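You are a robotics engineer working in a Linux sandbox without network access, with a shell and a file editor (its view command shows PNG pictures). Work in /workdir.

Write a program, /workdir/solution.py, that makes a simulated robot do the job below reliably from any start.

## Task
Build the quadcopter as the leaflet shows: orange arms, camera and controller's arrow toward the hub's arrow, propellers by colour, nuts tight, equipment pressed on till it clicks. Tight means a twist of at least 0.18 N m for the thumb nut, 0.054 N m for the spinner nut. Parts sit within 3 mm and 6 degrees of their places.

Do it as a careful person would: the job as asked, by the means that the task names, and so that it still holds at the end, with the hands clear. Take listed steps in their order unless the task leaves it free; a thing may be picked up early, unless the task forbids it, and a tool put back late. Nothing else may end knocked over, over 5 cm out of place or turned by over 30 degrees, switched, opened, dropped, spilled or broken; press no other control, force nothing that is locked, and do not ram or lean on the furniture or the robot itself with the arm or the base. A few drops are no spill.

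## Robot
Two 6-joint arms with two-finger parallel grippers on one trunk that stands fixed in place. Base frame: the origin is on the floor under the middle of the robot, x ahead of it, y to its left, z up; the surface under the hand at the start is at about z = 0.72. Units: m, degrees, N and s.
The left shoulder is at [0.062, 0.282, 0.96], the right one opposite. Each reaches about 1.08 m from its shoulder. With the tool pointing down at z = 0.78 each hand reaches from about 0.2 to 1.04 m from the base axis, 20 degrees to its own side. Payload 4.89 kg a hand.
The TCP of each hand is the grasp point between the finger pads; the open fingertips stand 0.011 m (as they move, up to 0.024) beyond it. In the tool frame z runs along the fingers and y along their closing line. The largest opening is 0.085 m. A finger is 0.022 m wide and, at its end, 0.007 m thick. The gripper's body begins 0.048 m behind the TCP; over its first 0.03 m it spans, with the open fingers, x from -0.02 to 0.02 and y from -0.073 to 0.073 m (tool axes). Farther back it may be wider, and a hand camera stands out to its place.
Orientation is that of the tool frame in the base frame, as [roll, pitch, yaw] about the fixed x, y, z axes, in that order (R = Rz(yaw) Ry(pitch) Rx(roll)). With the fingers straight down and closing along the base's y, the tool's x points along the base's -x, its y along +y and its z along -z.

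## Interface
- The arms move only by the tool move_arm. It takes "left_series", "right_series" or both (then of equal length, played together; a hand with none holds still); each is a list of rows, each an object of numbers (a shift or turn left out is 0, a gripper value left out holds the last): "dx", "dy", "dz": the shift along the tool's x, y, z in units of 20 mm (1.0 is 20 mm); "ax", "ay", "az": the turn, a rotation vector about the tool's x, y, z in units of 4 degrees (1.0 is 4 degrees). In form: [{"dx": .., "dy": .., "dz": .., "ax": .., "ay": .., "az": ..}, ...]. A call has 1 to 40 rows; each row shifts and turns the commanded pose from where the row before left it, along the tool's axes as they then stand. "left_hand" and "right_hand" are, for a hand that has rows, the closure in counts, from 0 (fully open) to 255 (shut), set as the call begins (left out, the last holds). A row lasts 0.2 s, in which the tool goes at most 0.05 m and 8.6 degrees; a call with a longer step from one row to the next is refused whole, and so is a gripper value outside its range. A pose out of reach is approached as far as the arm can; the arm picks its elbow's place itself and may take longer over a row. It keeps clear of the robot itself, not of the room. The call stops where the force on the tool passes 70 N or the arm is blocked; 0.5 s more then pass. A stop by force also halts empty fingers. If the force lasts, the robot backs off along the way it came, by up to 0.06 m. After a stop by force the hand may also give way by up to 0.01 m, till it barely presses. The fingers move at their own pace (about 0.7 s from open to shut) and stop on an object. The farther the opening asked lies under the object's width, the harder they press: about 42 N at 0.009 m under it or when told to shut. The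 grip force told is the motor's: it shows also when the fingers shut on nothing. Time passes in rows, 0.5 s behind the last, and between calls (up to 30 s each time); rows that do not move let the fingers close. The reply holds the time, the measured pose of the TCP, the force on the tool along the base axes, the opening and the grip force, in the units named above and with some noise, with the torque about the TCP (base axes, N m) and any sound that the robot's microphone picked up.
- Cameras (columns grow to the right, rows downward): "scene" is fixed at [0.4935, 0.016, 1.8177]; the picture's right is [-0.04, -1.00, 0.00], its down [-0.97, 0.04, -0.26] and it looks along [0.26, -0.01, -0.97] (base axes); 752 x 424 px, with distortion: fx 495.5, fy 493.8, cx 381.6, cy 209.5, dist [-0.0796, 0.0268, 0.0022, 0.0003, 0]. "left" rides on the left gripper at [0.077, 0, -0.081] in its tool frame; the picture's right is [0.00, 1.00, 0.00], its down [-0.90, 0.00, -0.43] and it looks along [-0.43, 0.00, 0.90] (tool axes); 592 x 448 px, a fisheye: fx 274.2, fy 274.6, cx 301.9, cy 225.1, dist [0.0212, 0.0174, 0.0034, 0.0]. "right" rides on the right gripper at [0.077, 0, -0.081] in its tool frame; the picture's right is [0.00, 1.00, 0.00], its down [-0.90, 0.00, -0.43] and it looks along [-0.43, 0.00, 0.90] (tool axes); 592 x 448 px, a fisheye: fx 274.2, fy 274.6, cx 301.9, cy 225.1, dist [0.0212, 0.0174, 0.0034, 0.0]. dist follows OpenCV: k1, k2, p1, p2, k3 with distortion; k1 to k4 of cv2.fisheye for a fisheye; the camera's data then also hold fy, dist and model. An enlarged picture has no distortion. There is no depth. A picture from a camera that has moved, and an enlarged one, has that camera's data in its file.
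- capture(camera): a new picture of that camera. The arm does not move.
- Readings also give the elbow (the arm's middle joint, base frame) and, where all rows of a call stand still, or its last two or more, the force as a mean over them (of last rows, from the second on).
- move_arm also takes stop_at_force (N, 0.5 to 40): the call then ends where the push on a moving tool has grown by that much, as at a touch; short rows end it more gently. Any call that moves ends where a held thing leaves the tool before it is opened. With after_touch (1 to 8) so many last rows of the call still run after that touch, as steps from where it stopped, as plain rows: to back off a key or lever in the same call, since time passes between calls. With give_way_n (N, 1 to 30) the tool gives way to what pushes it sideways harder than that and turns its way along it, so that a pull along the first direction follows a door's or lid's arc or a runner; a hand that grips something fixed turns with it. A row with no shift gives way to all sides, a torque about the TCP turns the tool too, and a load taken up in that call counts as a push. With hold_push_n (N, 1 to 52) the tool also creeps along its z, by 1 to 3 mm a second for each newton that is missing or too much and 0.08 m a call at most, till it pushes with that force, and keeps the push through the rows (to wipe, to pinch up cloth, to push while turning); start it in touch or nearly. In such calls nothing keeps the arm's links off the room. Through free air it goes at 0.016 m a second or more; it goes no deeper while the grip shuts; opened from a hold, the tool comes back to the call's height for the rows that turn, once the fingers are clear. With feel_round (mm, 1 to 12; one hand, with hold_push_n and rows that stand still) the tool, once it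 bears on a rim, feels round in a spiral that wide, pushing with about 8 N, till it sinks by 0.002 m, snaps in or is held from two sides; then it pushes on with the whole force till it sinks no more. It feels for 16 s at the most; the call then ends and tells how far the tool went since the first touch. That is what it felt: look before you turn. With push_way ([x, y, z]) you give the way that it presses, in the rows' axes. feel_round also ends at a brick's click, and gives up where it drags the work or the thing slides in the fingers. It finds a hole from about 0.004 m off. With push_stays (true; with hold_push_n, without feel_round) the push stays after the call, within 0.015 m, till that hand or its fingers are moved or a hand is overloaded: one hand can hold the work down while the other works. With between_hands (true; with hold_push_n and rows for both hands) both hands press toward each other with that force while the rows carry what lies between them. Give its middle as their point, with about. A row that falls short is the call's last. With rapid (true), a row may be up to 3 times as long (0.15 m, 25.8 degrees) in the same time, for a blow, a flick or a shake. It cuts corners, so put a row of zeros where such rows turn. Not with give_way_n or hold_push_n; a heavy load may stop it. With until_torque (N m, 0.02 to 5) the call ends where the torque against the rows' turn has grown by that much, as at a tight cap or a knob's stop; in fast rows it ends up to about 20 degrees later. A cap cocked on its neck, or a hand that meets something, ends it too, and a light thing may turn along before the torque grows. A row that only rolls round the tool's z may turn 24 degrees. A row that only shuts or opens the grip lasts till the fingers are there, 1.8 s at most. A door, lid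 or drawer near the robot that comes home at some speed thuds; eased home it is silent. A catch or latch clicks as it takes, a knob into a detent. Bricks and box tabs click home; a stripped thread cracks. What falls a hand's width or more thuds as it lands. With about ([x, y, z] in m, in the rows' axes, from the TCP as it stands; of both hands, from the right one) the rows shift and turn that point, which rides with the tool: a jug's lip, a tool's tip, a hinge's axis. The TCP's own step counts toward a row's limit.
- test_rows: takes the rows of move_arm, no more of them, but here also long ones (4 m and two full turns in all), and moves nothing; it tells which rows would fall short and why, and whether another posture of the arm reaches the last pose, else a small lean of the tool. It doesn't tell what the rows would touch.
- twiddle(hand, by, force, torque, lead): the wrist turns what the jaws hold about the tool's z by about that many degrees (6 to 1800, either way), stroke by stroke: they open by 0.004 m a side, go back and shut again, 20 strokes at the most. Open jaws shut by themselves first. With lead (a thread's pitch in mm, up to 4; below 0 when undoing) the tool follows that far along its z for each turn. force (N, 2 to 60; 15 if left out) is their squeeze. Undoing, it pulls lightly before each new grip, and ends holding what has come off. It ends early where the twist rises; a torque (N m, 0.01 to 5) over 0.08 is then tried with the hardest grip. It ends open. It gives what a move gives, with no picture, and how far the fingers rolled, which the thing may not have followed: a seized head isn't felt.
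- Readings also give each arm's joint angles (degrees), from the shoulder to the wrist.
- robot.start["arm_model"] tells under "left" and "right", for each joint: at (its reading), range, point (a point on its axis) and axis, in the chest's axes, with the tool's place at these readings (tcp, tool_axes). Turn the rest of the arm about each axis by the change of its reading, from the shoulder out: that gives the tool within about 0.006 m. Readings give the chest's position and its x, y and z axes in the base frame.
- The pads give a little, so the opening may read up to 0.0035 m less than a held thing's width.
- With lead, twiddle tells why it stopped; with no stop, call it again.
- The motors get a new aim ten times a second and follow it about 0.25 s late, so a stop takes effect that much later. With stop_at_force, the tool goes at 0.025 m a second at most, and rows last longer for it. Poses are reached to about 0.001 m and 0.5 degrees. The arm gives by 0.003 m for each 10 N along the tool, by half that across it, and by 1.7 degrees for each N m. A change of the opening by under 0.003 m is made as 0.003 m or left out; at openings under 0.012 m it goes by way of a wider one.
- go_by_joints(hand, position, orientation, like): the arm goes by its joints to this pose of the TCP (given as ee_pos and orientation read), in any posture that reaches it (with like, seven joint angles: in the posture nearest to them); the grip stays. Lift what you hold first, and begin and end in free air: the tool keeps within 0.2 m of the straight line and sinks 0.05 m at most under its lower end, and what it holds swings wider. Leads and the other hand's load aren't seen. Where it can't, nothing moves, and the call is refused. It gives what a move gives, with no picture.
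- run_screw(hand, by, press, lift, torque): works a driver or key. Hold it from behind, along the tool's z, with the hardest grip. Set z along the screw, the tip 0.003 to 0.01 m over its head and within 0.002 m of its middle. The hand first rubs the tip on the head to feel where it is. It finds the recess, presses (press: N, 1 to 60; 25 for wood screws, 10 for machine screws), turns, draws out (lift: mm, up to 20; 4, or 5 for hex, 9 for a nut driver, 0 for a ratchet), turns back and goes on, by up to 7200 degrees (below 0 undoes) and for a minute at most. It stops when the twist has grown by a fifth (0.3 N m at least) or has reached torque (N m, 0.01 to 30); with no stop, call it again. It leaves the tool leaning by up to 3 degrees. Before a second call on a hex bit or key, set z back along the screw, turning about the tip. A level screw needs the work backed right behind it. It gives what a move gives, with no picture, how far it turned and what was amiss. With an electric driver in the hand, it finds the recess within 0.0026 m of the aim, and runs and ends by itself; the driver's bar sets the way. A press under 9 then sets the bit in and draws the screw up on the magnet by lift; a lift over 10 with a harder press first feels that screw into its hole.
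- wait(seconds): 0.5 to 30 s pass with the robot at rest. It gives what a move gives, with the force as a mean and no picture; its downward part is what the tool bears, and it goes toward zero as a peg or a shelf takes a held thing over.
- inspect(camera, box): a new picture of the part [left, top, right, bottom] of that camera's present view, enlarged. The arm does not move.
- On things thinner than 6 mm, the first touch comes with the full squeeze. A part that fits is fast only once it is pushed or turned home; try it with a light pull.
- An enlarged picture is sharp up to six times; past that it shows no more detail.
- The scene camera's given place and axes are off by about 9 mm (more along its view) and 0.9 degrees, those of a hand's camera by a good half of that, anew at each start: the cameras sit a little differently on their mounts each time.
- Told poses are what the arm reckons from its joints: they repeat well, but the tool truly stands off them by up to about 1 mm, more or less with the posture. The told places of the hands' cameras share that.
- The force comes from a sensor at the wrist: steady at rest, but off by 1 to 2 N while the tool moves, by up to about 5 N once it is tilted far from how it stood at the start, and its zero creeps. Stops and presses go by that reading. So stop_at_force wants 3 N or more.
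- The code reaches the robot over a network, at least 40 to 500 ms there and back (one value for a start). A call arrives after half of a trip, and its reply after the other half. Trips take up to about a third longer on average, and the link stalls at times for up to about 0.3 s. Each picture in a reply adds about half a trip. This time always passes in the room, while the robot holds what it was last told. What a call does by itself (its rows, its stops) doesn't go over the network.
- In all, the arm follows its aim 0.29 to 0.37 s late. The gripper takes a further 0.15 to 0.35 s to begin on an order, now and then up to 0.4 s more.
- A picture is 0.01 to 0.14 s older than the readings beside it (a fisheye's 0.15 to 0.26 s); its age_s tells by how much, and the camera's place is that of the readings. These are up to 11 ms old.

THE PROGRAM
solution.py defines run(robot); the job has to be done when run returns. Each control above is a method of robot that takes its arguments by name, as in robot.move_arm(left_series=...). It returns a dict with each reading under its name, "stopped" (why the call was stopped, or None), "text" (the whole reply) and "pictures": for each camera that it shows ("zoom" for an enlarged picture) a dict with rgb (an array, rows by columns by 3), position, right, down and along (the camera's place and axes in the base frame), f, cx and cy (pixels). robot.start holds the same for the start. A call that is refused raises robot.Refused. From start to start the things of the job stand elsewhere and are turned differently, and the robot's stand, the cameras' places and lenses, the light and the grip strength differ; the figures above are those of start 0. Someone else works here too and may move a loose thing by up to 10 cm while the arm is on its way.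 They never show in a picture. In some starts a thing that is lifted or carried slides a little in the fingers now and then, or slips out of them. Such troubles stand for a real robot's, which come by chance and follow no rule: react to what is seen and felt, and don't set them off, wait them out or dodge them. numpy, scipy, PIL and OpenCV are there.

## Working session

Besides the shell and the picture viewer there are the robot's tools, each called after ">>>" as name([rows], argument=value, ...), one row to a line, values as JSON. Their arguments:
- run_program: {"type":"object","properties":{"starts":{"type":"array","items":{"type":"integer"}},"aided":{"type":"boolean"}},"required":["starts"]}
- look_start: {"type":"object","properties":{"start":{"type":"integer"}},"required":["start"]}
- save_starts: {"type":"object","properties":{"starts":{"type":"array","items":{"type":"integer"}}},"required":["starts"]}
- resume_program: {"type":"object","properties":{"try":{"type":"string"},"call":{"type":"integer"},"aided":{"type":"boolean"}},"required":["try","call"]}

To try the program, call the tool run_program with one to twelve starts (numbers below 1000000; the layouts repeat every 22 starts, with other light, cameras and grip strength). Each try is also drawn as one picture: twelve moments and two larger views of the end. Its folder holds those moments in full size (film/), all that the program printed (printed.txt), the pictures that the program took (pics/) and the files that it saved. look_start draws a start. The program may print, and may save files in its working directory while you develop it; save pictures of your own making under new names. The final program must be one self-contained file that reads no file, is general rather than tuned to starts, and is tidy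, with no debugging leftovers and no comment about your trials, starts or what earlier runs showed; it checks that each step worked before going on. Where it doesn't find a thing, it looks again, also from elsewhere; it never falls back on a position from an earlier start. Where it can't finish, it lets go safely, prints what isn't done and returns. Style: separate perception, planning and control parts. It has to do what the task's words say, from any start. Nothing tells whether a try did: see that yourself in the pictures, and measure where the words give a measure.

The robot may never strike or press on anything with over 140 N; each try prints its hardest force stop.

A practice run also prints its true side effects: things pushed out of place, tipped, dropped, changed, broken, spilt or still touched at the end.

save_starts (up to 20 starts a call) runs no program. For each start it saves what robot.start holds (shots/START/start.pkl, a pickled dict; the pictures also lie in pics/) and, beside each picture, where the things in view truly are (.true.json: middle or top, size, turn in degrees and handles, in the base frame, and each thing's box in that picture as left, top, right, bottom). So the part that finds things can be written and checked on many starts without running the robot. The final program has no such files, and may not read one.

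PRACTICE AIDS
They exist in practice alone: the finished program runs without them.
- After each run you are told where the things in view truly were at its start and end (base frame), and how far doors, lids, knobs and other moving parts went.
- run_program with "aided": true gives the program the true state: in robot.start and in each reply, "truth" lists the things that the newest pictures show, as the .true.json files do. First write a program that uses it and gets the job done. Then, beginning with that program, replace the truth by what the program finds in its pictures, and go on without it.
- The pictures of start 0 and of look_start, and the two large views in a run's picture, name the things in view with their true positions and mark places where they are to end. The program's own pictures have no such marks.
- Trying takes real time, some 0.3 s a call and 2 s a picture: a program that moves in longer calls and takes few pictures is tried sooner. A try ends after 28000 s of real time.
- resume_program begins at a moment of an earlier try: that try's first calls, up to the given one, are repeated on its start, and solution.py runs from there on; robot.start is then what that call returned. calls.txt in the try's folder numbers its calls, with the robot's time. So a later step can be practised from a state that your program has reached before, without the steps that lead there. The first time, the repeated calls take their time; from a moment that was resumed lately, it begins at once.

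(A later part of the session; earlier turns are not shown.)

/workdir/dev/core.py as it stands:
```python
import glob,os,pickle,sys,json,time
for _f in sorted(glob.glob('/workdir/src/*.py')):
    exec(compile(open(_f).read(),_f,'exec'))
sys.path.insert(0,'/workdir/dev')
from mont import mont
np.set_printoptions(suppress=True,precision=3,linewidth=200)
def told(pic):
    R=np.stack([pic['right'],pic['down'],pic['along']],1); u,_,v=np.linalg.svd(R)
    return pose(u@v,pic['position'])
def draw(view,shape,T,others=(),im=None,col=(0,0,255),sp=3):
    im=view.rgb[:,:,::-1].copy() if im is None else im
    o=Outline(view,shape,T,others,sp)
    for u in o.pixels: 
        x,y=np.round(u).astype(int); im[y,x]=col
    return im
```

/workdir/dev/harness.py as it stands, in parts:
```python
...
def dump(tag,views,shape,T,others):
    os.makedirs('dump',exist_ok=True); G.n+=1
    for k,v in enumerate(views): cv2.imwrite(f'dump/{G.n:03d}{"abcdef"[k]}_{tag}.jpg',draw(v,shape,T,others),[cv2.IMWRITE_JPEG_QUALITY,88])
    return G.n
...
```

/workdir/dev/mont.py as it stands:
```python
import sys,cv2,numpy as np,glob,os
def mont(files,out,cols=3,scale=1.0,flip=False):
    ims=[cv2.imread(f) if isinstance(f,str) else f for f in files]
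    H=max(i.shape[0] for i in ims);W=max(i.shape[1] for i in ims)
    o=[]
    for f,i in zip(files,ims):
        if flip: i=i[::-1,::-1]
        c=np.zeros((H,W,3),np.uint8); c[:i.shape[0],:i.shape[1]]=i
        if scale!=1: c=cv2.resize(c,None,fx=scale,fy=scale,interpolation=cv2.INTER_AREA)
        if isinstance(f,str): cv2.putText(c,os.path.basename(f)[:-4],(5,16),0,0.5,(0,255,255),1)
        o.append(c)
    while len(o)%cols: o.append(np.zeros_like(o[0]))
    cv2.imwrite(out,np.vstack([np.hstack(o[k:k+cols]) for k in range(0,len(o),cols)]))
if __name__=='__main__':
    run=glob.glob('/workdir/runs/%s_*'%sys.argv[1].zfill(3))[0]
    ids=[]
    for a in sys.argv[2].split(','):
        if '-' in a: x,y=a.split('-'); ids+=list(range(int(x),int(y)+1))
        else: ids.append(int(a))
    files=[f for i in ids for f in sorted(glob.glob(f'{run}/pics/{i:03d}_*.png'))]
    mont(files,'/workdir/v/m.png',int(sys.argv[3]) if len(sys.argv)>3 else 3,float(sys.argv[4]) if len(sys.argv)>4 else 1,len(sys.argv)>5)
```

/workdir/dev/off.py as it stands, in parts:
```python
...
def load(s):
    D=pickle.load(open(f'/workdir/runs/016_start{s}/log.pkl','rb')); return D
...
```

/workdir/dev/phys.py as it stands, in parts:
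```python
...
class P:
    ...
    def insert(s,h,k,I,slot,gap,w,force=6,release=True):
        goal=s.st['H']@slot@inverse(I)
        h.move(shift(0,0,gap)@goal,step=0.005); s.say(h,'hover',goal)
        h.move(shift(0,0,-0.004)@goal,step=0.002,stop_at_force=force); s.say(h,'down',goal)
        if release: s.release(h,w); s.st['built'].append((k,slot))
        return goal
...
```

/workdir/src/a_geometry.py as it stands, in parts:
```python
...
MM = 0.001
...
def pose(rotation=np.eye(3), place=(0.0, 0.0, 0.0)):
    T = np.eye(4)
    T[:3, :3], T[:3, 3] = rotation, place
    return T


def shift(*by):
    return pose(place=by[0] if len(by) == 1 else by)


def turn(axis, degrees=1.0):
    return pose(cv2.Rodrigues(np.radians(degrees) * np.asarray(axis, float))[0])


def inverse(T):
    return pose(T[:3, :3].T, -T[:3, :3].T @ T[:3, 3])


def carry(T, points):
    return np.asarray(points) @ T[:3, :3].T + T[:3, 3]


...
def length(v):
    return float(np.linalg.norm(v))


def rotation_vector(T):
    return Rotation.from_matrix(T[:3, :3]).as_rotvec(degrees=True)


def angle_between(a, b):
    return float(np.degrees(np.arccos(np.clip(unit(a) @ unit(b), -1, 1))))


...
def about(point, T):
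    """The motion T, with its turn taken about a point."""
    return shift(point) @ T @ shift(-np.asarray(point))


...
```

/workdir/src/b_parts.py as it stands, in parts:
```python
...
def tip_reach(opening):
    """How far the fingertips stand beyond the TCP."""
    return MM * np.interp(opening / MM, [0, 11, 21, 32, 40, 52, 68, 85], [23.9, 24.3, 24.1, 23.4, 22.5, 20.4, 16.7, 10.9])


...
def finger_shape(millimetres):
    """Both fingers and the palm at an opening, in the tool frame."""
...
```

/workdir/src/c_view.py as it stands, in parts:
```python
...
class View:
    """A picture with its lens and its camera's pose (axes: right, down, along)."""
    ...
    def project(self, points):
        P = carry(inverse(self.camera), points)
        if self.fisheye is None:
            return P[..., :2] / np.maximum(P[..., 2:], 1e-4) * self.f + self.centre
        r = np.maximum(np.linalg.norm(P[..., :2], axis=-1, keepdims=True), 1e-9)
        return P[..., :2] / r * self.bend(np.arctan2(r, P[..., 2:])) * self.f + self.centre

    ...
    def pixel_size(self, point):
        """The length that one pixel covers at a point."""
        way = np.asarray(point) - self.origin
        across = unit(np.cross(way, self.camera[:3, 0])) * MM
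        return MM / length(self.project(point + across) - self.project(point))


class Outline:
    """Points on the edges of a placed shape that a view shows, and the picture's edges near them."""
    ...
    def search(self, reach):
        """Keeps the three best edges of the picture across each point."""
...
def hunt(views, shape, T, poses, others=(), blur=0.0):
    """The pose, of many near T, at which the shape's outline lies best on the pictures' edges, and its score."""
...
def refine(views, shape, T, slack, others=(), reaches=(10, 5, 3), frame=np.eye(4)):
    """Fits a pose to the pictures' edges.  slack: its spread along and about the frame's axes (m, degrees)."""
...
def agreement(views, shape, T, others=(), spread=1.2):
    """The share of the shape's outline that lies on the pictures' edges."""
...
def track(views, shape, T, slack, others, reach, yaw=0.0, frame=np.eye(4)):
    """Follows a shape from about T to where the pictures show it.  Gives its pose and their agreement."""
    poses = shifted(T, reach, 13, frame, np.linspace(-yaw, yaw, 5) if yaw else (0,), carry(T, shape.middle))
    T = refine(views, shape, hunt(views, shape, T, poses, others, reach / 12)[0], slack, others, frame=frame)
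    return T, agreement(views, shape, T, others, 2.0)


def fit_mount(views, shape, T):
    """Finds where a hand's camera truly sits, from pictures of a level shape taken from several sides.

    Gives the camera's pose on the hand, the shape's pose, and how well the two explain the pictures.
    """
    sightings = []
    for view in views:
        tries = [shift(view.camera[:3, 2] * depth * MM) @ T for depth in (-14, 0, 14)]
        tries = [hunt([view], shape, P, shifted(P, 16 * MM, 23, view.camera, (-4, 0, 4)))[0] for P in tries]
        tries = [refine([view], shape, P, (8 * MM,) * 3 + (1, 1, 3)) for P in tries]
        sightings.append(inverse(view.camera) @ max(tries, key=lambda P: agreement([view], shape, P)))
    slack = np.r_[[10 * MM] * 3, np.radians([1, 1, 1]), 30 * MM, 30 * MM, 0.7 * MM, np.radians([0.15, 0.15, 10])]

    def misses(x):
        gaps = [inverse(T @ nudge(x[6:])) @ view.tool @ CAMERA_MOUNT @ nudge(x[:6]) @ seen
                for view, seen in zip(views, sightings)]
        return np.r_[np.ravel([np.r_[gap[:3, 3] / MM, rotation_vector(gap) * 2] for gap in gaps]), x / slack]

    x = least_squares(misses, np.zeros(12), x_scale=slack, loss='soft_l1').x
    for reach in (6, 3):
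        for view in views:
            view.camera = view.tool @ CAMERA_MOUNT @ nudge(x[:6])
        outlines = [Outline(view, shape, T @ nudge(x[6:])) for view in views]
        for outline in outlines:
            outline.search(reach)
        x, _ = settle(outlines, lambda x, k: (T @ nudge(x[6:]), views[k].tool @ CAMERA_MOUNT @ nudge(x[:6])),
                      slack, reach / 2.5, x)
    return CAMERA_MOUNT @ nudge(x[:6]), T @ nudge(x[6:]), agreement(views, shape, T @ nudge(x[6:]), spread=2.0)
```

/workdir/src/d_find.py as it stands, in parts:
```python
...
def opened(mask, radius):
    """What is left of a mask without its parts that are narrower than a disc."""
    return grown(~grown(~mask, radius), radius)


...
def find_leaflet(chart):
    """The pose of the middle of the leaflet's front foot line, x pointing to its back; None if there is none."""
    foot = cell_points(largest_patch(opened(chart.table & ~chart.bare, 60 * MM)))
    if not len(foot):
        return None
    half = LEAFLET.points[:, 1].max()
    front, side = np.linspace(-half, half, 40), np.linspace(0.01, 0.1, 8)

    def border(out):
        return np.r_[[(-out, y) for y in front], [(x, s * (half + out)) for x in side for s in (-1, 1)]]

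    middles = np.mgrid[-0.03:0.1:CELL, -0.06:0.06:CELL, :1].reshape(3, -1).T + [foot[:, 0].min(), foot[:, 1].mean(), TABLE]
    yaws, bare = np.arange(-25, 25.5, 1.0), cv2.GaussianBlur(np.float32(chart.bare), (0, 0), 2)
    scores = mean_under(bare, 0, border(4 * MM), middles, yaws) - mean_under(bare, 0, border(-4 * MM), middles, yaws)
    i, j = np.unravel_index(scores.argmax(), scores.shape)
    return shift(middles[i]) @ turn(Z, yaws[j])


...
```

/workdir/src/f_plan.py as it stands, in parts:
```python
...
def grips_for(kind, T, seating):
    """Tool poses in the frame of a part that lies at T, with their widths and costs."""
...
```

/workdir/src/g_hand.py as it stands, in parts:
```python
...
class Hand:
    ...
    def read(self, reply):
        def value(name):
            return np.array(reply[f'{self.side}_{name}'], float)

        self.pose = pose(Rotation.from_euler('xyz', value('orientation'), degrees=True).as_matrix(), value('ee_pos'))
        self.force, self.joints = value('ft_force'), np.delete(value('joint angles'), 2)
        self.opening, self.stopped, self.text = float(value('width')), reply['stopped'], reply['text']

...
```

View /workdir/v/m.png

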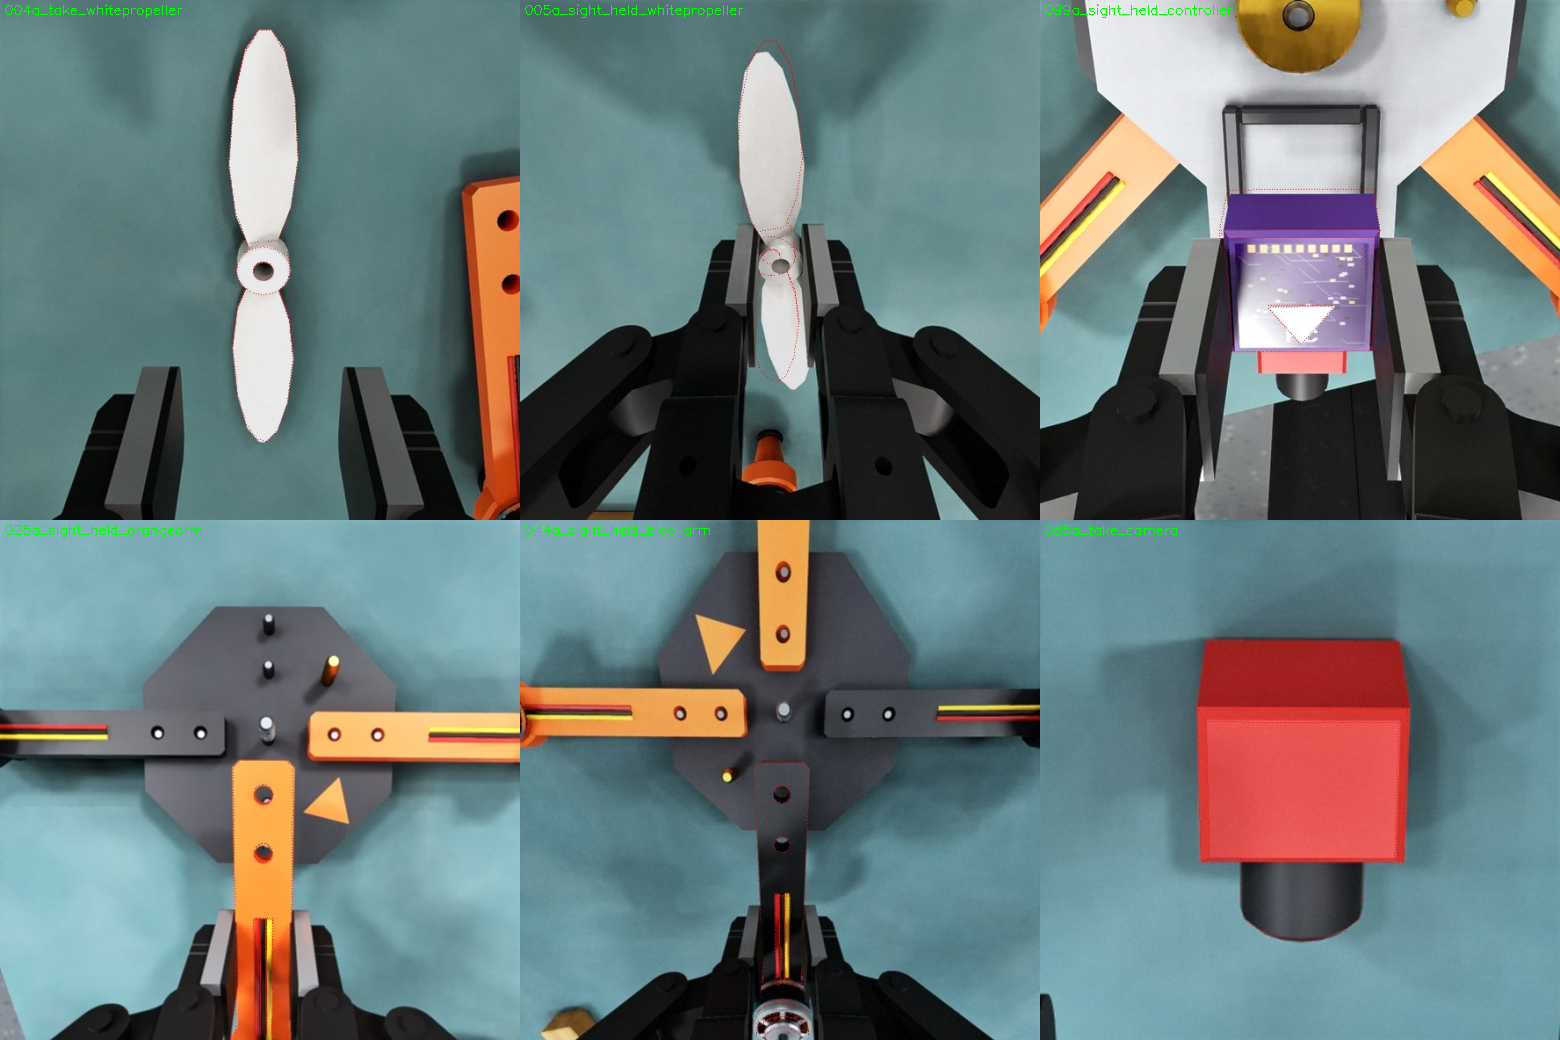

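View /workdir/v/m2.png

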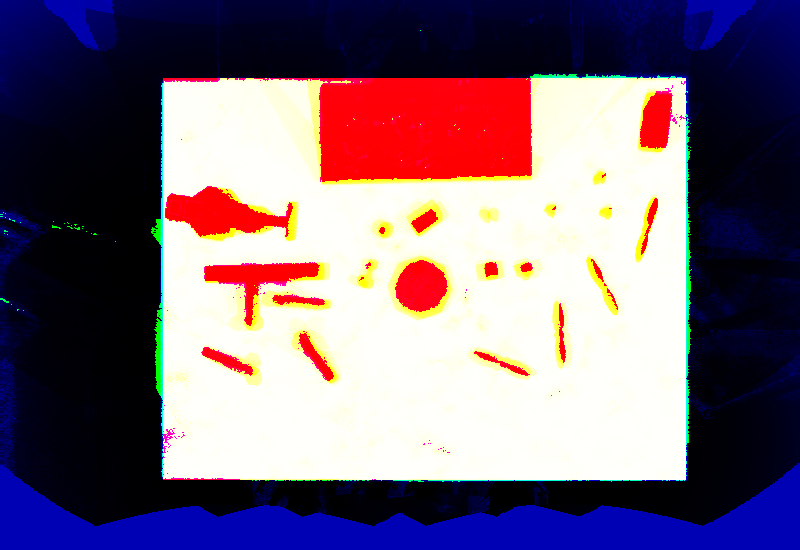

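```bash
cd /workdir; python3 - <<'E'
p='src/a_geometry.py'; s=open(p).read()
s=s.replace("""def inverse(T):
    return pose(T[:3, :3].T, -T[:3, :3].T @ T[:3, 3])
""","""def inverse(T):
    return np.linalg.inv(T)
""")
open(p,'w').write(s)
p='src/d_find.py'; s=open(p).read()
s=s.replace("opened(chart.table & ~chart.bare, 60 * MM)","opened(chart.table & ~opened(chart.bare, 6 * MM), 50 * MM)")
open(p,'w').write(s)
E
ls runs/018_start4/pics | sed -n 60,66p; cat runs/018_start4/pics/12[34]*.json | head -c 700; echo; sed -n 120,126p runs/018_start4/calls.txt | cut -c1-150; cat runs/018_start4/pics/000_left.json | head -c 600
```

```text
087_zoom.png
089_zoom.json
089_zoom.png
092_zoom.json
092_zoom.png
099_zoom.json
099_zoom.png
{"position": [0.497, -0.0165, 0.8823], "right": [-0.2694, -0.963, 0.0008], "down": [-0.8689, 0.2434, 0.4311], "along": [-0.4153, 0.1155, -0.9023], "f": 305.7, "cx": 312.6, "cy": 384.9, "age_s": 0.246}
120 306.0 s move_arm
121 314.8 s move_arm
122 317.6 s move_arm
123 317.7 s inspect
124 320.2 s move_arm
125 320.3 s inspect
126 321.8 s move_arm
{"position": [0.571, 0.1368, 1.0653], "right": [-0.0023, 1.0, 0.0012], "down": [0.9021, 0.0016, 0.4316], "along": [0.4316, 0.0021, -0.9021], "f": 274.2, "cx": 301.9, "cy": 225.1, "fy": 274.6, "dist": [0.0212, 0.0174, 0.0034, 0.0], "model": "fisheye", "age_s": 0.245}
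```

```bash
cd /workdir; cat > dev/h1.py <<'E'
"""collect in-hand views of run 018 -> dev/held.pkl"""
import sys,re; sys.path.insert(0,'/workdir/dev')
from core import *
KN={s.kind.name:s.kind for s in STEPS}
def ortho(T): u,_,v=np.linalg.svd(T[:3,:3]); return pose(u@v,T[:3,3])
out=[]
for run in ['017_start1','017_start6']+['018_start%d'%k for k in (0,2,3,4,5)]:
    R='/workdir/runs/'+run; st=None; first=False
    for l in open(R+'/log.txt'):
        m=re.search(r'DONE (\d+)',l)
        if m: st=pickle.load(open(R+'/keep/state%02d.pkl'%int(m[1]),'rb'))
        m=re.search(r'TAKE (.*) (left|right) \[(.*?)\] lean (\d+)/(\d+) skew (\S+) open \d+ to \[(.*?)\]',l)
        if m: kind=KN[m[1]]; side=m[2]; tips=np.float64(m[3].split())*MM; lean=int(m[5]); first=True
        m=re.search(r'shut (\S+)',l)
        if m: op=float(m[1])
        m=re.search(r'missed \[(.*?)\]',l)
        if m: missed=np.float64(m[1].split())*MM
        if 'sight_held' in l and first and st:
            first=False; n=int(l.split()[0])-1
            pic=json.load(open(R+'/pics/%03d_zoom.json'%n)); pic['rgb']=cv2.imread(R+'/pics/%03d_zoom.png'%n)[:,:,::-1]
            tool=ortho(told(pic)@inverse(CAMERA_MOUNT)); v=View(pic,tool,st['mounts'][side],[(finger_shape(round(op)),tool)])
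            others=[(KN[k].shape,ortho(T)) for k,T,_,_ in st['built']]
            G=[g for seating in (True,False) for g,w,c in zip(*grips_for(kind,np.eye(4),seating)) if length(carry(g,tip_reach(w)*Z)-tips)<.15*MM and abs(angle_between(g[:3,2],-Z)-lean)<3 and abs(w*1000-op)<4][:8]
            if not G: continue
            H=max((shift(missed)@inverse(g) for g in G),key=lambda H:agreement([v],kind.shape,tool@H,others,2.))
            out.append(dict(run=run,line=l.strip(),kind=kind.name,file=R+'/pics/%03d_zoom'%n,tool=tool,mount=st['mounts'][side],op=op,H=H,others=[(k,ortho(T)) for k,T,_,_ in st['built']]))
pickle.dump(out,open('/workdir/dev/held.pkl','wb')); print(len(out))
E
python3 dev/h1.py; cat > dev/h2.py <<'E'
import sys,re; sys.path.insert(0,'/workdir/dev')
from core import *
KN={s.kind.name:s.kind for s in STEPS}
f1=lambda v,k=1:' '.join('%5.1f'%(x*k) for x in v)
for d in sorted(pickle.load(open('/workdir/dev/held.pkl','rb')),key=lambda d:d['kind'][-3:]):
    pic=json.load(open(d['file']+'.json')); pic['rgb']=cv2.imread(d['file']+'.png')[:,:,::-1]; tool=d['tool']; kind=KN[d['kind']]; shape=kind.shape
    v=View(pic,tool,d['mount'],[(finger_shape(round(d['op'])),tool)]); others=[(KN[k].shape,T) for k,T in d['others']]; T=tool@d['H']; pads=tip_reach(d['op']*MM)*Z
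    t=time.process_time()
    P0,q0=track([v],shape,T,(2*MM,.7*MM,.3*MM,.7,1.5,.7),others,3*MM,frame=tool)
    poses=np.array([tool@shift(x*MM,0,z*MM)@about(pads,turn(Y,a))@d['H'] for x in np.arange(-3,3.1,.75) for z in np.arange(-1.5,6.1,.75) for a in np.arange(-9,9.1,1.5)])
    P=hunt([v],shape,T,poses,others,.25*MM)[0]
    P1=refine([v],shape,P,(3*MM,.7*MM,3*MM,.7,5,.7),others,(10,5,3,3),frame=tool); q1=agreement([v],shape,P1,others,2.)
    def sl(P): S=inverse(tool)@P@inverse(d['H']); return f1((carry(S,pads)-pads)[::2],1000)+f1(rotation_vector(S)[1:2])
    print(d['run'][2::7],'%-7s'%d['kind'][:7],'H0',sl(P0),'%.2f'%q0,'H1',sl(P1),'%.2f'%q1,'dz %4.1f'%((carry(P1,shape.middle)-carry(P0,shape.middle))[2]*1000),re.search(r'tr.*',d['line'])[0][3:].split(' ',2)[2],flush=True)
print(time.process_time()-t)
E
python3 dev/h2.py
```

```text
Traceback (most recent call last):
  File "/workdir/dev/h1.py", line 20, in <module>
    pic=json.load(open(R+'/pics/%03d_zoom.json'%n)); pic['rgb']=cv2.imread(R+'/pics/%03d_zoom.png'%n)[:,:,::-1]
                  ~~~~^^^^^^^^^^^^^^^^^^^^^^^^^^^^
FileNotFoundError: [Errno 2] No such file or directory: '/workdir/runs/017_start1/pics/096_zoom.json'
Traceback (most recent call last):
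  File "/workdir/dev/h2.py", line 5, in <module>
    for d in sorted(pickle.load(open('/workdir/dev/held.pkl','rb')),key=lambda d:d['kind'][-3:]):
                                ~~~~^^^^^^^^^^^^^^^^^^^^^^^^^^^^^^
FileNotFoundError: [Errno 2] No such file or directory: '/workdir/dev/held.pkl'
```

```bash
cd /workdir; ls runs/017_start1/pics | grep png | tr '\n' ' ' | cut -c1-900; echo; for r in runs/018_start*; do echo $r $(ls $r/pics/*.png | wc -l) $(ls $r/pics/*.png | tail -1) $(grep -c "inspect\|capture" $r/calls.txt); done; du -sh runs; df -h /workdir | tail -1
```

```text
000_left.png 000_right.png 000_scene.png 005_left.png 007_left.png 009_left.png 012_left.png 014_left.png 018_right.png 020_right.png 023_right.png 025_right.png 027_right.png 032_zoom.png 035_zoom.png 037_zoom.png 040_zoom.png 043_zoom.png 047_zoom.png 050_zoom.png 052_zoom.png 055_zoom.png 057_zoom.png 061_zoom.png 064_zoom.png 068_zoom.png 075_zoom.png 083_zoom.png 085_zoom.png 088_zoom.png 095_zoom.png 103_zoom.png 105_zoom.png 108_zoom.png 110_zoom.png 112_zoom.png 119_zoom.png 121_zoom.png 128_zoom.png 132_zoom.png 134_zoom.png 137_zoom.png 143_zoom.png 146_zoom.png 152_zoom.png 154_zoom.png 157_zoom.png 160_zoom.png 167_zoom.png 169_zoom.png 176_zoom.png 178_zoom.png 180_zoom.png 183_zoom.png 189_zoom.png 191_zoom.png 198_zoom.png 200_zoom.png 202_zoom.png 204_zoom.png 212_zoom.png 214_zoom.png 221_zoom.png 223_zoom.png 225_zoom.png 229_zoom.png 235_zoom.png 242_zoom.png 244_zoom.

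runs/018_start0 229 runs/018_start0/pics/764_right.png 226
runs/018_start2 239 runs/018_start2/pics/807_right.png 236
runs/018_start3 231 runs/018_start3/pics/780_zoom.png 228
runs/018_start4 161 runs/018_start4/pics/519_right.png 158
runs/018_start5 184 runs/018_start5/pics/600_right.png 181
1.8G	runs
/dev/vda        252G  3.3G   78G   4% /
```

```bash
cd /workdir; python3 - <<'E'
p='dev/h1.py'; s=open(p).read()
s=s.replace("st=None; first=False","st=None; first=False; C=[int(c.split()[0]) for c in open(R+'/calls.txt') if 'inspect' in c or 'capture' in c]; F=[int(os.path.basename(f)[:3]) for f in sorted(glob.glob(R+'/pics/*.png'))[3:]]")
s=s.replace("n=int(l.split()[0])-1","n=F[C.index(int(l.split()[0])-1)]")
open(p,'w').write(s)
E
python3 dev/h1.py && python3 dev/h2.py
```

```text
91
71 orange  H0  -0.0  -0.2 -0.5 0.74 H1   0.1  -0.4 -0.3 0.73 dz  0.2 0.5] y-1 t0/0
71 black a H0  -0.0   0.1  0.1 0.67 H1  -0.2   0.2 -0.2 0.67 dz -0.2 0.4] y1 t0/0
71 orange  H0  -0.1   0.0  0.1 0.74 H1  -0.1   0.0  0.1 0.74 dz -0.0 0.6] y0 t0/0
71 black a H0   0.2   0.2  0.4 0.66 H1  -0.3   0.6 -0.2 0.67 dz -0.6 1.1] y-0 t1/1
76 orange  H0  -0.1  -0.0 -0.5 0.71 H1  -0.2   0.1 -0.6 0.71 dz -0.1 0.6] y1 t1/1
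76 black a H0  -0.0  -0.1 -0.1 0.69 H1   0.0  -0.1 -0.1 0.69 dz  0.1 -0.5] y1 t0/0
76 orange  H0  -0.4  -0.4 -0.5 0.71 H1  -0.1  -0.8  0.1 0.73 dz  0.5 -0.5] y-0 t1/0
76 black a H0  -0.3   0.2  0.5 0.69 H1  -0.5   0.5  0.2 0.69 dz -0.4 0.5] y1 t1/0
80 orange  H0   0.1  -0.3 -0.6 0.74 H1   0.4  -0.6 -0.2 0.74 dz  0.4 0.1] y0 t1/0
80 black a H0  -0.0  -0.1 -0.4 0.71 H1  -0.1   0.0 -0.6 0.71 dz -0.2 0.5] y0 t0/0
80 orange  H0   0.0  -0.1  0.2 0.74 H1   0.0  -2.2 -1.6 0.74 dz  1.7 0.4] y0 t0/0
80 black a H0   0.0  -0.1 -0.4 0.71 H1  -0.0  -0.0 -0.5 0.72 dz -0.1 0.2] y-1 t0/0
82 orange  H0  -0.5  -0.0 -0.1 0.75 H1  -0.5  -0.0 -0.1 0.75 dz -0.0 0.6] y-1 t0/0
82 black a H0  -0.1  -0.2 -0.6 0.71 H1   0.4  -0.7 -0.0 0.70 dz  0.6 -0.5] y0 t1/1
82 orange  H0   0.2   0.1  0.8 0.77 H1   0.2   0.3  1.4 0.78 dz -0.3 -0.3] y-0 t1/0
82 black a H0  -0.3  -0.0 -0.3 0.67 H1  -0.4   0.0 -0.5 0.68 dz -0.1 -0.0] y0 t0/0
83 orange  H0  -0.2  -0.2 -0.5 0.75 H1  -0.0  -0.5 -0.2 0.76 dz  0.3 0.8] y-0 t0/0
83 black a H0  -0.2  -0.0 -0.3 0.72 H1  -0.4   0.1 -0.6 0.72 dz -0.2 0.5] y0 t0/0
83 orange  H0  -0.8  -0.2 -0.8 0.60 H1   0.8   3.5  3.7 0.75 dz -2.8 3.6] y-0 t1/4
83 orange  H0   0.1   0.1  0.2 0.74 H1   0.2  -0.0  0.4 0.74 dz  0.1 0.5] y-0 t1/1
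83 black a H0   0.0  -0.2 -0.7 0.74 H1   0.0  -0.2 -0.8 0.74 dz -0.0 0.4] y-0 t1/0
84 orange  H0   0.0  -0.2 -0.5 0.72 H1   0.4  -0.6  0.1 0.74 dz  0.5 0.7] y-0 t0/0
84 black a H0   0.1   0.2  0.7 0.66 H1  -0.9   1.2 -0.2 0.67 dz -1.1 1.0] y-0 t1/0
84 orange  H0   0.1   0.1  1.8 0.62 H1   1.1   2.2  9.4 0.74 dz -2.2 2.4] y0 t2/8
84 orange  H0   0.3  -0.3 -0.6 0.70 H1   0.8  -0.8  0.2 0.72 dz  0.7 0.6] y0 t1/0
84 black a H0  -0.0   0.2  0.5 0.62 H1   0.2   2.2  1.9 0.71 dz -1.7 2.6] y-0 t1/2
84 black a H0   0.2  -0.1 -0.5 0.71 H1   0.2  -0.2 -0.5 0.71 dz  0.0 0.7] y0 t1/1
85 orange  H0   0.8  -0.2 -0.6 0.72 H1   1.1  -0.6 -0.0 0.73 dz  0.5 0.1] y-0 t1/0
85 black a H0  -0.1   0.1 -0.2 0.70 H1  -0.4   0.4 -0.7 0.70 dz -0.4 0.8] y-0 t0/0
85 orange  H0   0.4  -0.2 -0.4 0.74 H1   0.6  -0.4 -0.2 0.74 dz  0.3 -0.5] y-0 t1/1
85 black a H0   0.1   0.1 -0.0 0.70 H1  -0.1   0.3 -0.4 0.69 dz -0.3 0.1] y-0 t0/0
82 mast    H0  -0.3  -0.1 -0.0 0.46 H1  -0.2  -0.2 -0.0 0.46 dz  0.1 -0.8] y0 t1/1
82 mast    H0   0.1  -0.0 -0.1 0.53 H1   0.1  -0.0 -0.1 0.53 dz  0.0 -0.7] y0 t1/1
82 mast    H0   0.4  -0.1  0.1 0.53 H1   0.5  -0.2  0.0 0.53 dz  0.1 -0.1] y0 t0/0
82 mast    H0  -0.1   0.1 -0.2 0.54 H1  -0.1   0.2 -0.2 0.54 dz -0.1 -0.4] y0 t0/0
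82 mast    H0   0.6  -0.0  0.2 0.53 H1   0.6  -0.0  0.2 0.53 dz  0.0 -0.7] y0 t1/1
82 mast    H0   0.0   0.1 -0.1 0.52 H1  -0.0   0.2 -0.1 0.52 dz -0.1 -0.9] y0 t1/1
82 mast    H0   0.1  -0.1 -0.0 0.51 H1   0.1  -0.1 -0.0 0.51 dz  0.0 -0.3] y0 t0/0
82 mast    H0  -0.1   0.1 -0.2 0.51 H1  -0.1   0.2 -0.2 0.51 dz -0.0 -1.0] y0 t1/0
82 mast    H0  -0.1  -0.7  0.4 0.47 H1   0.2  -1.0  0.3 0.50 dz  0.3 0.1] y0 t0/1
82 mast    H0   0.2   0.1  0.0 0.48 H1   0.2   0.1  0.0 0.48 dz -0.0 -0.2] y0 t0/0
82 mast    H0   0.1   0.2 -0.1 0.50 H1   0.1   0.3 -0.1 0.50 dz -0.1 -0.5] y0 t0/0
71 top dec H0  -0.2   1.2  0.2 0.63 H1  -0.2   1.2  0.1 0.63 dz -0.1 0.1] y-0 t0/0
76 top dec H0   0.3   0.6  0.0 0.69 H1   0.4   0.7  0.0 0.69 dz -0.1 -0.3] y1 t0/0
80 top dec H0   0.1  -0.7  0.1 0.67 H1   0.1  -0.7  0.2 0.68 dz  0.1 -0.1] y-0 t0/0
82 top dec H0   0.2   0.4  0.3 0.66 H1   0.2   0.4  0.2 0.66 dz -0.0 -0.1] y-1 t0/0
83 top dec H0  -0.1   0.2  0.0 0.66 H1  -0.1   0.2  0.0 0.66 dz -0.0 -0.5] y-0 t0/0
84 top dec H0   0.0   0.6  0.0 0.64 H1   0.0   0.7  0.0 0.65 dz -0.1 1.0] y-0 t0/0
85 top dec H0   0.2   0.5  0.0 0.67 H1   0.2   0.6  0.0 0.67 dz -0.0 -0.4] y-0 t0/0
80 camera  H0  -0.5  -0.3 -0.1 0.49 H1  -2.5   1.8 -0.9 0.64 dz -1.5 0.4] y-1 t0/0
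80 camera  H0  -0.3  -0.1 -0.6 0.58 H1  -0.4  -0.0 -0.7 0.58 dz -0.1 -0.1] y0 t0/0
82 camera  H0  -0.1  -0.0 -0.6 0.57 H1  -0.5   0.3 -0.9 0.57 dz -0.4 -0.3] y-0 t1/0
83 camera  H0  -0.4  -0.2 -0.9 0.54 H1  -0.2  -0.5 -1.1 0.55 dz  0.4 -0.7] y0 t1/0
83 camera  H0   0.2   0.1 -0.4 0.57 H1  -1.1   1.3 -1.2 0.66 dz -1.2 -0.1] y-0 t0/0
84 camera  H0  -0.3  -0.1 -0.1 0.49 H1  -2.1   1.7 -1.0 0.54 dz -1.3 -0.3] y1 t0/0
84 camera  H0  -0.8   0.1 -1.0 0.62 H1  -0.8   0.2 -1.1 0.61 dz -0.0 -0.5] y-0 t1/0
85 camera  H0  -0.7   0.2 -0.0 0.44 H1  -1.1   0.7 -0.4 0.44 dz -0.3 -0.1] y0 t0/0
85 camera  H0  -0.0   0.1 -0.3 0.54 H1  -0.8   0.7 -1.0 0.56 dz -0.7 0.1] y1 t0/0
80 battery H0  -0.3  -0.0 -0.5 0.73 H1   0.1  -0.5 -0.2 0.73 dz  0.4 0.5] y-1 t1/1
82 battery H0  -0.5  -0.2 -0.7 0.71 H1  -0.0  -0.7 -0.3 0.72 dz  0.5 -0.0] y0 t1/0
83 battery H0  -0.1  -0.3 -0.6 0.68 H1   0.2  -0.7 -0.3 0.70 dz  0.4 0.6] y-0 t0/0
83 battery H0   1.4   0.4  0.1 0.54 H1  -0.2   2.1 -0.9 0.72 dz -1.7 1.4] y-0 t0/1
85 battery H0  -1.0   0.3 -0.5 0.63 H1   0.4  -1.1  0.1 0.63 dz  1.1 -0.6] y0 t0/0
85 battery H0   0.0  -0.1 -0.3 0.68 H1   0.3  -0.3 -0.2 0.68 dz  0.2 -0.3] y-0 t0/0
80 control H0   2.5   0.1  1.1 0.34 H1   0.2   2.4  3.4 0.53 dz -2.4 q0.44 [2.4 -0.2 0.1] [-0.1 1.0 -0.2] tr [2.5 -0.8 3.0] y0 t1/1
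80 control H0   0.7  -0.0  0.1 0.60 H1   0.0   0.7 -0.6 0.61 dz -0.7 q0.60 [0.7 0.2 -0.0] [-0.1 0.1 0.2] tr [1.1 0.0 -0.1] y-0 t0/0
82 control H0  -0.3   0.2 -0.8 0.47 H1   0.3  -0.5  2.9 0.52 dz  0.8 q0.46 [-0.3 0.1 0.2] [0.0 -0.8 0.0] tr [-1.0 0.9 -0.6] y1 t1/0
83 control H0   0.1   0.1 -0.6 0.54 H1   0.1   0.1 -0.6 0.54 dz  0.0 q0.54 [0.1 0.1 0.1] [0.1 -0.6 0.2] tr [0.6 -0.1 -0.5] y-0 t1/1
83 control H0   0.0   0.0 -0.1 0.55 H1  -1.3   1.5 -1.2 0.59 dz -1.5 q0.54 [-0.0 -0.1 0.0] [-0.1 -0.1 0.1] tr [-0.3 0.6 -0.7] y0 t0/0
83 control H0   0.1   0.0 -0.7 0.58 H1  -0.4   0.6 -1.2 0.60 dz -0.5 q0.58 [0.1 -0.1 0.0] [-0.0 -0.8 0.0] tr [0.5 -0.5 0.5] y0 t2/1
83 control H0  -0.2   0.0 -0.5 0.58 H1  -1.4   1.4 -1.5 0.58 dz -1.3 q0.58 [-0.2 -0.1 0.0] [-0.0 -0.5 0.3] tr [0.2 0.5 0.3] y0 t3/3
83 control H0  -0.2   0.0  2.6 0.55 H1  -0.2   0.0  2.7 0.56 dz  0.0 q0.55 [-0.5 -0.1 0.0] [0.0 2.5 0.1] tr [0.8 0.4 -0.2] y-0 t3/0
83 control H0  -0.1   0.3  1.4 0.50 H1  -1.2   1.4 -1.6 0.52 dz -1.1 q0.47 [0.4 -0.1 -0.2] [-0.1 -0.4 -0.1] tr [0.4 -0.2 -0.1] y0 t0/0
83 control H0   0.8   0.2  2.8 0.55 H1   0.8   0.2  3.0 0.56 dz  0.0 q0.55 [0.5 -0.0 0.1] [-0.1 2.7 0.7] tr [0.2 0.1 -0.4] y0 t3/0
83 control H0  -0.1   0.1  1.9 0.50 H1   0.1  -0.1  2.9 0.51 dz  0.3 q0.44 [0.2 -0.0 -0.2] [-0.1 -0.1 0.2] tr [0.4 -0.0 -0.1] y-0 t0/0
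83 control H0   0.3   0.3  2.9 0.55 H1   0.2   0.4  2.9 0.56 dz -0.1 q0.55 [-0.0 -0.1 0.3] [-0.1 2.9 0.2] tr [0.2 0.0 0.2] y-0 t3/0
85 control H0   0.2  -0.2 -0.2 0.52 H1  -0.2   0.2  1.7 0.58 dz -0.0 q0.52 [0.3 0.1 -0.2] [0.1 -0.2 0.3] tr [-0.3 0.5 0.6] y-0 t0/0
85 control H0   0.1   0.0  0.6 0.58 H1  -0.6   0.7  0.2 0.59 dz -0.7 q0.59 [-0.0 0.0 0.0] [-0.1 0.6 -0.0] tr [-0.0 0.4 0.1] y-0 t1/0
71 thumb n H0  -0.4   0.0 -0.6 0.56 H1  -0.8   0.5 -1.5 0.56 dz -0.4 -0.4] y0 t1/0
71 thumb n H0   0.1   0.1 -0.2 0.70 H1  -0.1   0.4 -0.4 0.71 dz -0.3 0.2] y0 t0/1
76 thumb n H0   0.2   0.1 -0.5 0.68 H1  -0.4   0.8 -1.2 0.70 dz -0.7 -0.1] y0 t1/1
80 thumb n H0  -0.5   0.2 -0.9 0.53 H1  -0.9   0.6 -1.1 0.53 dz -0.2 -0.5] y0 t1/0
80 thumb n H0  -0.2  -0.0 -0.7 0.69 H1  -0.3   0.1 -1.1 0.70 dz -0.1 -0.2] y0 t0/0
82 thumb n H0  -0.1   0.1 -0.7 0.70 H1  -0.4   0.5 -1.0 0.71 dz -0.4 -0.1] y0 t1/1
83 thumb n H0  -0.1   0.1 -0.3 0.69 H1  -0.6   0.7 -0.9 0.71 dz -0.6 0.0] y0 t0/1
84 thumb n H0  -0.6  -0.1 -1.1 0.63 H1  -0.5  -0.3 -1.3 0.64 dz  0.2 0.0] y0 t1/0
85 thumb n H0  -0.2   0.1 -0.7 0.72 H1  -0.8   0.7 -1.4 0.76 dz -0.6 -0.0] y0 t1/0
80 canopy  H0  -0.3   0.3  0.4 0.58 H1  -0.7   0.8  0.1 0.60 dz -0.5 0.3] y-1 t0/0
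82 canopy  H0   0.0  -0.4 -0.0 0.48 H1   0.3  -1.0  0.1 0.53 dz  0.3 0.9] y0 t0/0
82 canopy  H0  -0.3   0.2 -0.0 0.52 H1  -0.5   0.6 -0.1 0.53 dz -0.4 -0.8] y1 t0/0
85 canopy  H0  -0.1  -0.0 -0.4 0.53 H1  -0.1  -0.0 -0.4 0.53 dz  0.0 -0.1] y0 t0/0
0.21814520999999942
```

```bash
cd /workdir; python3 - <<'E'
def sub(p,a,b,n=1):
    s=open(p).read(); assert s.count(a)>=1,(p,a); open(p,'w').write(s.replace(a,b) if n==0 else s.replace(a,b,n))
sub('src/c_view.py','''def fit_mount(''','''def track_held(view, shape, T, pads, others):
    """Follows a held shape, which sits about as at T or has sagged and tipped between the pads.

    pads: a frame between them, with y across the jaws and z as near to downward as they allow.
    """
    firm, fit = track([view], shape, T, (1.5 * MM, 0.7 * MM, 0.3 * MM, 0.7, 1.2, 1.5), others, 2.5 * MM, 4, pads)
    roll = turn(Z, rotation_vector(inverse(pads) @ firm @ inverse(T) @ pads)[2])
    poses = np.array([pads @ shift(x * MM, 0, z * MM) @ turn(Y, pitch) @ roll @ inverse(pads) @ T
                      for x in (-0.5, 0, 0.5) for z in np.arange(0, 7, 0.4) for pitch in np.arange(-12, 12.5, 1.5)])
    sagged = refine([view], shape, hunt([view], shape, T, poses, others, 0.25 * MM)[0],
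                    (0.3 * MM, 0.7 * MM, 2 * MM, 0.7, 4, 1.5), others, frame=pads)
    sagged_fit = agreement([view], shape, sagged, others, 2.0)
    sag = (inverse(pads) @ sagged @ inverse(T) @ pads)[2, 3]
    return (sagged, sagged_fit) if sag > 1.2 * MM and sagged_fit > fit - 0.02 else (firm, fit)


def fit_mount(''')
E
cat > dev/h2.py <<'E'
import sys,re; sys.path.insert(0,'/workdir/dev')
from core import *
KN={s.kind.name:s.kind for s in STEPS}
f1=lambda v,k=1:' '.join('%5.1f'%(x*k) for x in v)
for d in sorted(pickle.load(open('/workdir/dev/held.pkl','rb')),key=lambda d:d['kind'][-3:]):
    pic=json.load(open(d['file']+'.json')); pic['rgb']=cv2.imread(d['file']+'.png')[:,:,::-1]; tool=d['tool']; kind=KN[d['kind']]; shape=kind.shape
    v=View(pic,tool,d['mount'],[(finger_shape(round(d['op'])),tool)]); others=[(KN[k].shape,T) for k,T in d['others']]; T=tool@d['H']
    t=time.process_time()
    pads=tool@shift(0,0,tip_reach(d['op']*MM)-5*MM)@turn(Y,np.degrees(np.arctan2(-tool[2,0],-tool[2,2])))
    P,q=track_held(v,shape,T,pads,others); S=inverse(pads)@P@inverse(T)@pads
    if length(S[:3,3])>.9*MM or length(rotation_vector(S))>1.6: print(d['run'][2::7],'%-7s'%d['kind'][:7],f1(S[:3,3],1000),'|',f1(rotation_vector(S)),'%.2f'%q,d['line'].split(' tr ')[1],flush=True)
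print(time.process_time()-t)
E
python3 dev/h2.py
```

```text
83 orange    0.6  -0.1   3.4 |  -0.0   3.8   0.1 0.75 [-0.3 0.2 3.6] y-0 t1/4
84 black a  -1.0   0.0   1.2 |  -0.1  -0.2  -0.5 0.67 [1.1 -0.2 1.0] y-0 t1/0
84 orange    0.8   0.0   1.7 |  -0.1   8.1  -0.1 0.74 [0.7 1.7 2.4] y0 t2/8
84 black a   0.1   0.0   2.1 |   0.1   2.0   0.0 0.70 [-0.8 -1.4 2.6] y-0 t1/2
82 mast     -0.3   0.3   0.1 |   0.6   0.0  -4.1 0.50 [0.2 0.5 -0.8] y0 t1/1
82 mast     -0.0   0.0   0.1 |   0.3  -0.2   1.8 0.54 [-0.1 1.0 -0.4] y0 t0/0
82 mast      0.6   0.0   0.0 |   0.1   0.1  -1.9 0.53 [-0.0 0.7 -0.7] y0 t1/1
82 mast      0.1   0.2   0.1 |  -0.4  -0.1  -1.8 0.51 [-0.2 -0.0 -0.9] y0 t1/1
82 mast     -0.0   0.1   0.1 |   0.2  -0.2   3.7 0.48 [0.1 0.2 -1.0] y0 t1/0
82 mast     -0.1  -0.0  -0.7 |   0.0   0.4   2.2 0.47 [0.1 0.4 0.1] y0 t0/1
82 mast      0.1   0.2   0.2 |   0.0  -0.1   3.8 0.47 [0.1 0.2 -0.5] y0 t0/0
71 top dec  -0.2  -0.2   1.2 |   0.3   0.1  -0.3 0.63 [0.1 -1.4 0.1] y-0 t0/0
80 camera   -1.5   0.1   0.2 |  -0.0  -0.6   0.3 0.45 [-0.3 0.5 0.4] y-1 t0/0
85 camera   -1.2   0.1   0.1 |   0.1  -0.4  -0.4 0.44 [1.4 -0.6 -0.1] y0 t0/0
83 battery  -0.4  -0.1   2.3 |   0.1  -1.1   0.2 0.72 [-1.2 0.0 1.4] y-0 t0/1
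85 battery  -1.1   0.2   0.2 |   0.0  -0.5   0.0 0.64 [1.3 -0.9 -0.6] y0 t0/0
80 control  -0.3  -0.0   2.7 |   0.0   3.1   0.1 0.52 [2.5 -0.8 3.0] y0 t1/1
83 control  -0.5  -0.1   0.1 |  -0.0   2.3   0.1 0.55 [0.8 0.4 -0.2] y-0 t3/0
83 control   0.5  -0.1   0.2 |   0.1   2.6   0.8 0.55 [0.2 0.1 -0.4] y0 t3/0
83 control  -0.3  -0.1   0.2 |   0.1   1.7   0.6 0.51 [0.4 -0.0 -0.1] y-0 t0/0
83 control  -0.0  -0.1   0.3 |   0.0   2.7   0.3 0.55 [0.2 0.0 0.2] y-0 t3/0
71 thumb n   0.1  -0.1   0.1 |  -0.0  -0.2  -1.9 0.70 [0.4 0.1 0.2] y0 t0/1
76 thumb n   0.2   0.3   0.1 |   0.1  -0.4   2.0 0.68 [0.2 -0.1 -0.1] y0 t1/1
80 thumb n  -0.8   0.2   0.1 |   0.1  -1.0  -3.8 0.53 [2.1 -0.0 -0.5] y0 t1/0
80 thumb n  -0.1  -0.0  -0.0 |   0.1  -0.7   4.0 0.69 [1.1 0.1 -0.2] y0 t0/0
0.1758262400000028
```

```bash
cd /workdir; cat > dev/h3.py <<'E'
import sys,re; sys.path.insert(0,'/workdir/dev')
from core import *
KN={s.kind.name:s.kind for s in STEPS}; ims=[]
D=pickle.load(open('/workdir/dev/held.pkl','rb'))
for name,k in (('camera',0),('camera',4),('controller',2),('controller',7)):
    d=[d for d in D if d['kind']==name][k]
    pic=json.load(open(d['file']+'.json')); pic['rgb']=cv2.imread(d['file']+'.png')[:,:,::-1]; tool=d['tool']; kind=KN[d['kind']]; shape=kind.shape
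    v=View(pic,tool,d['mount'],[(finger_shape(round(d['op'])),tool)]); T=tool@d['H']
    u=v.project(carry(T,shape.points)); c=(u.min(0)+u.max(0))/2; h=np.ptp(u,axis=0).max()/2+25; k=370/h
    M=np.array([[k,0,370-k*c[0]],[0,k,370-k*c[1]]]); im=cv2.warpAffine(v.rgb[:,:,::-1].copy(),M,(740,740),flags=cv2.INTER_CUBIC)
    for p in Outline(v,shape,T,(),5).pixels: cv2.circle(im,tuple(np.int32(np.rint(M@np.r_[p,1]))),1,(0,255,0),-1)
    ims.append(im); print(v.pixel_size(T[:3,3])*1000/k)
cv2.imwrite('/workdir/v/m.png',np.vstack([np.hstack(ims[:2]),np.hstack(ims[2:])]))
E
python3 dev/h3.py
```

```text
0.05337198472825596
0.061638536368565595
0.05556375163395998
0.05066034775270664
```

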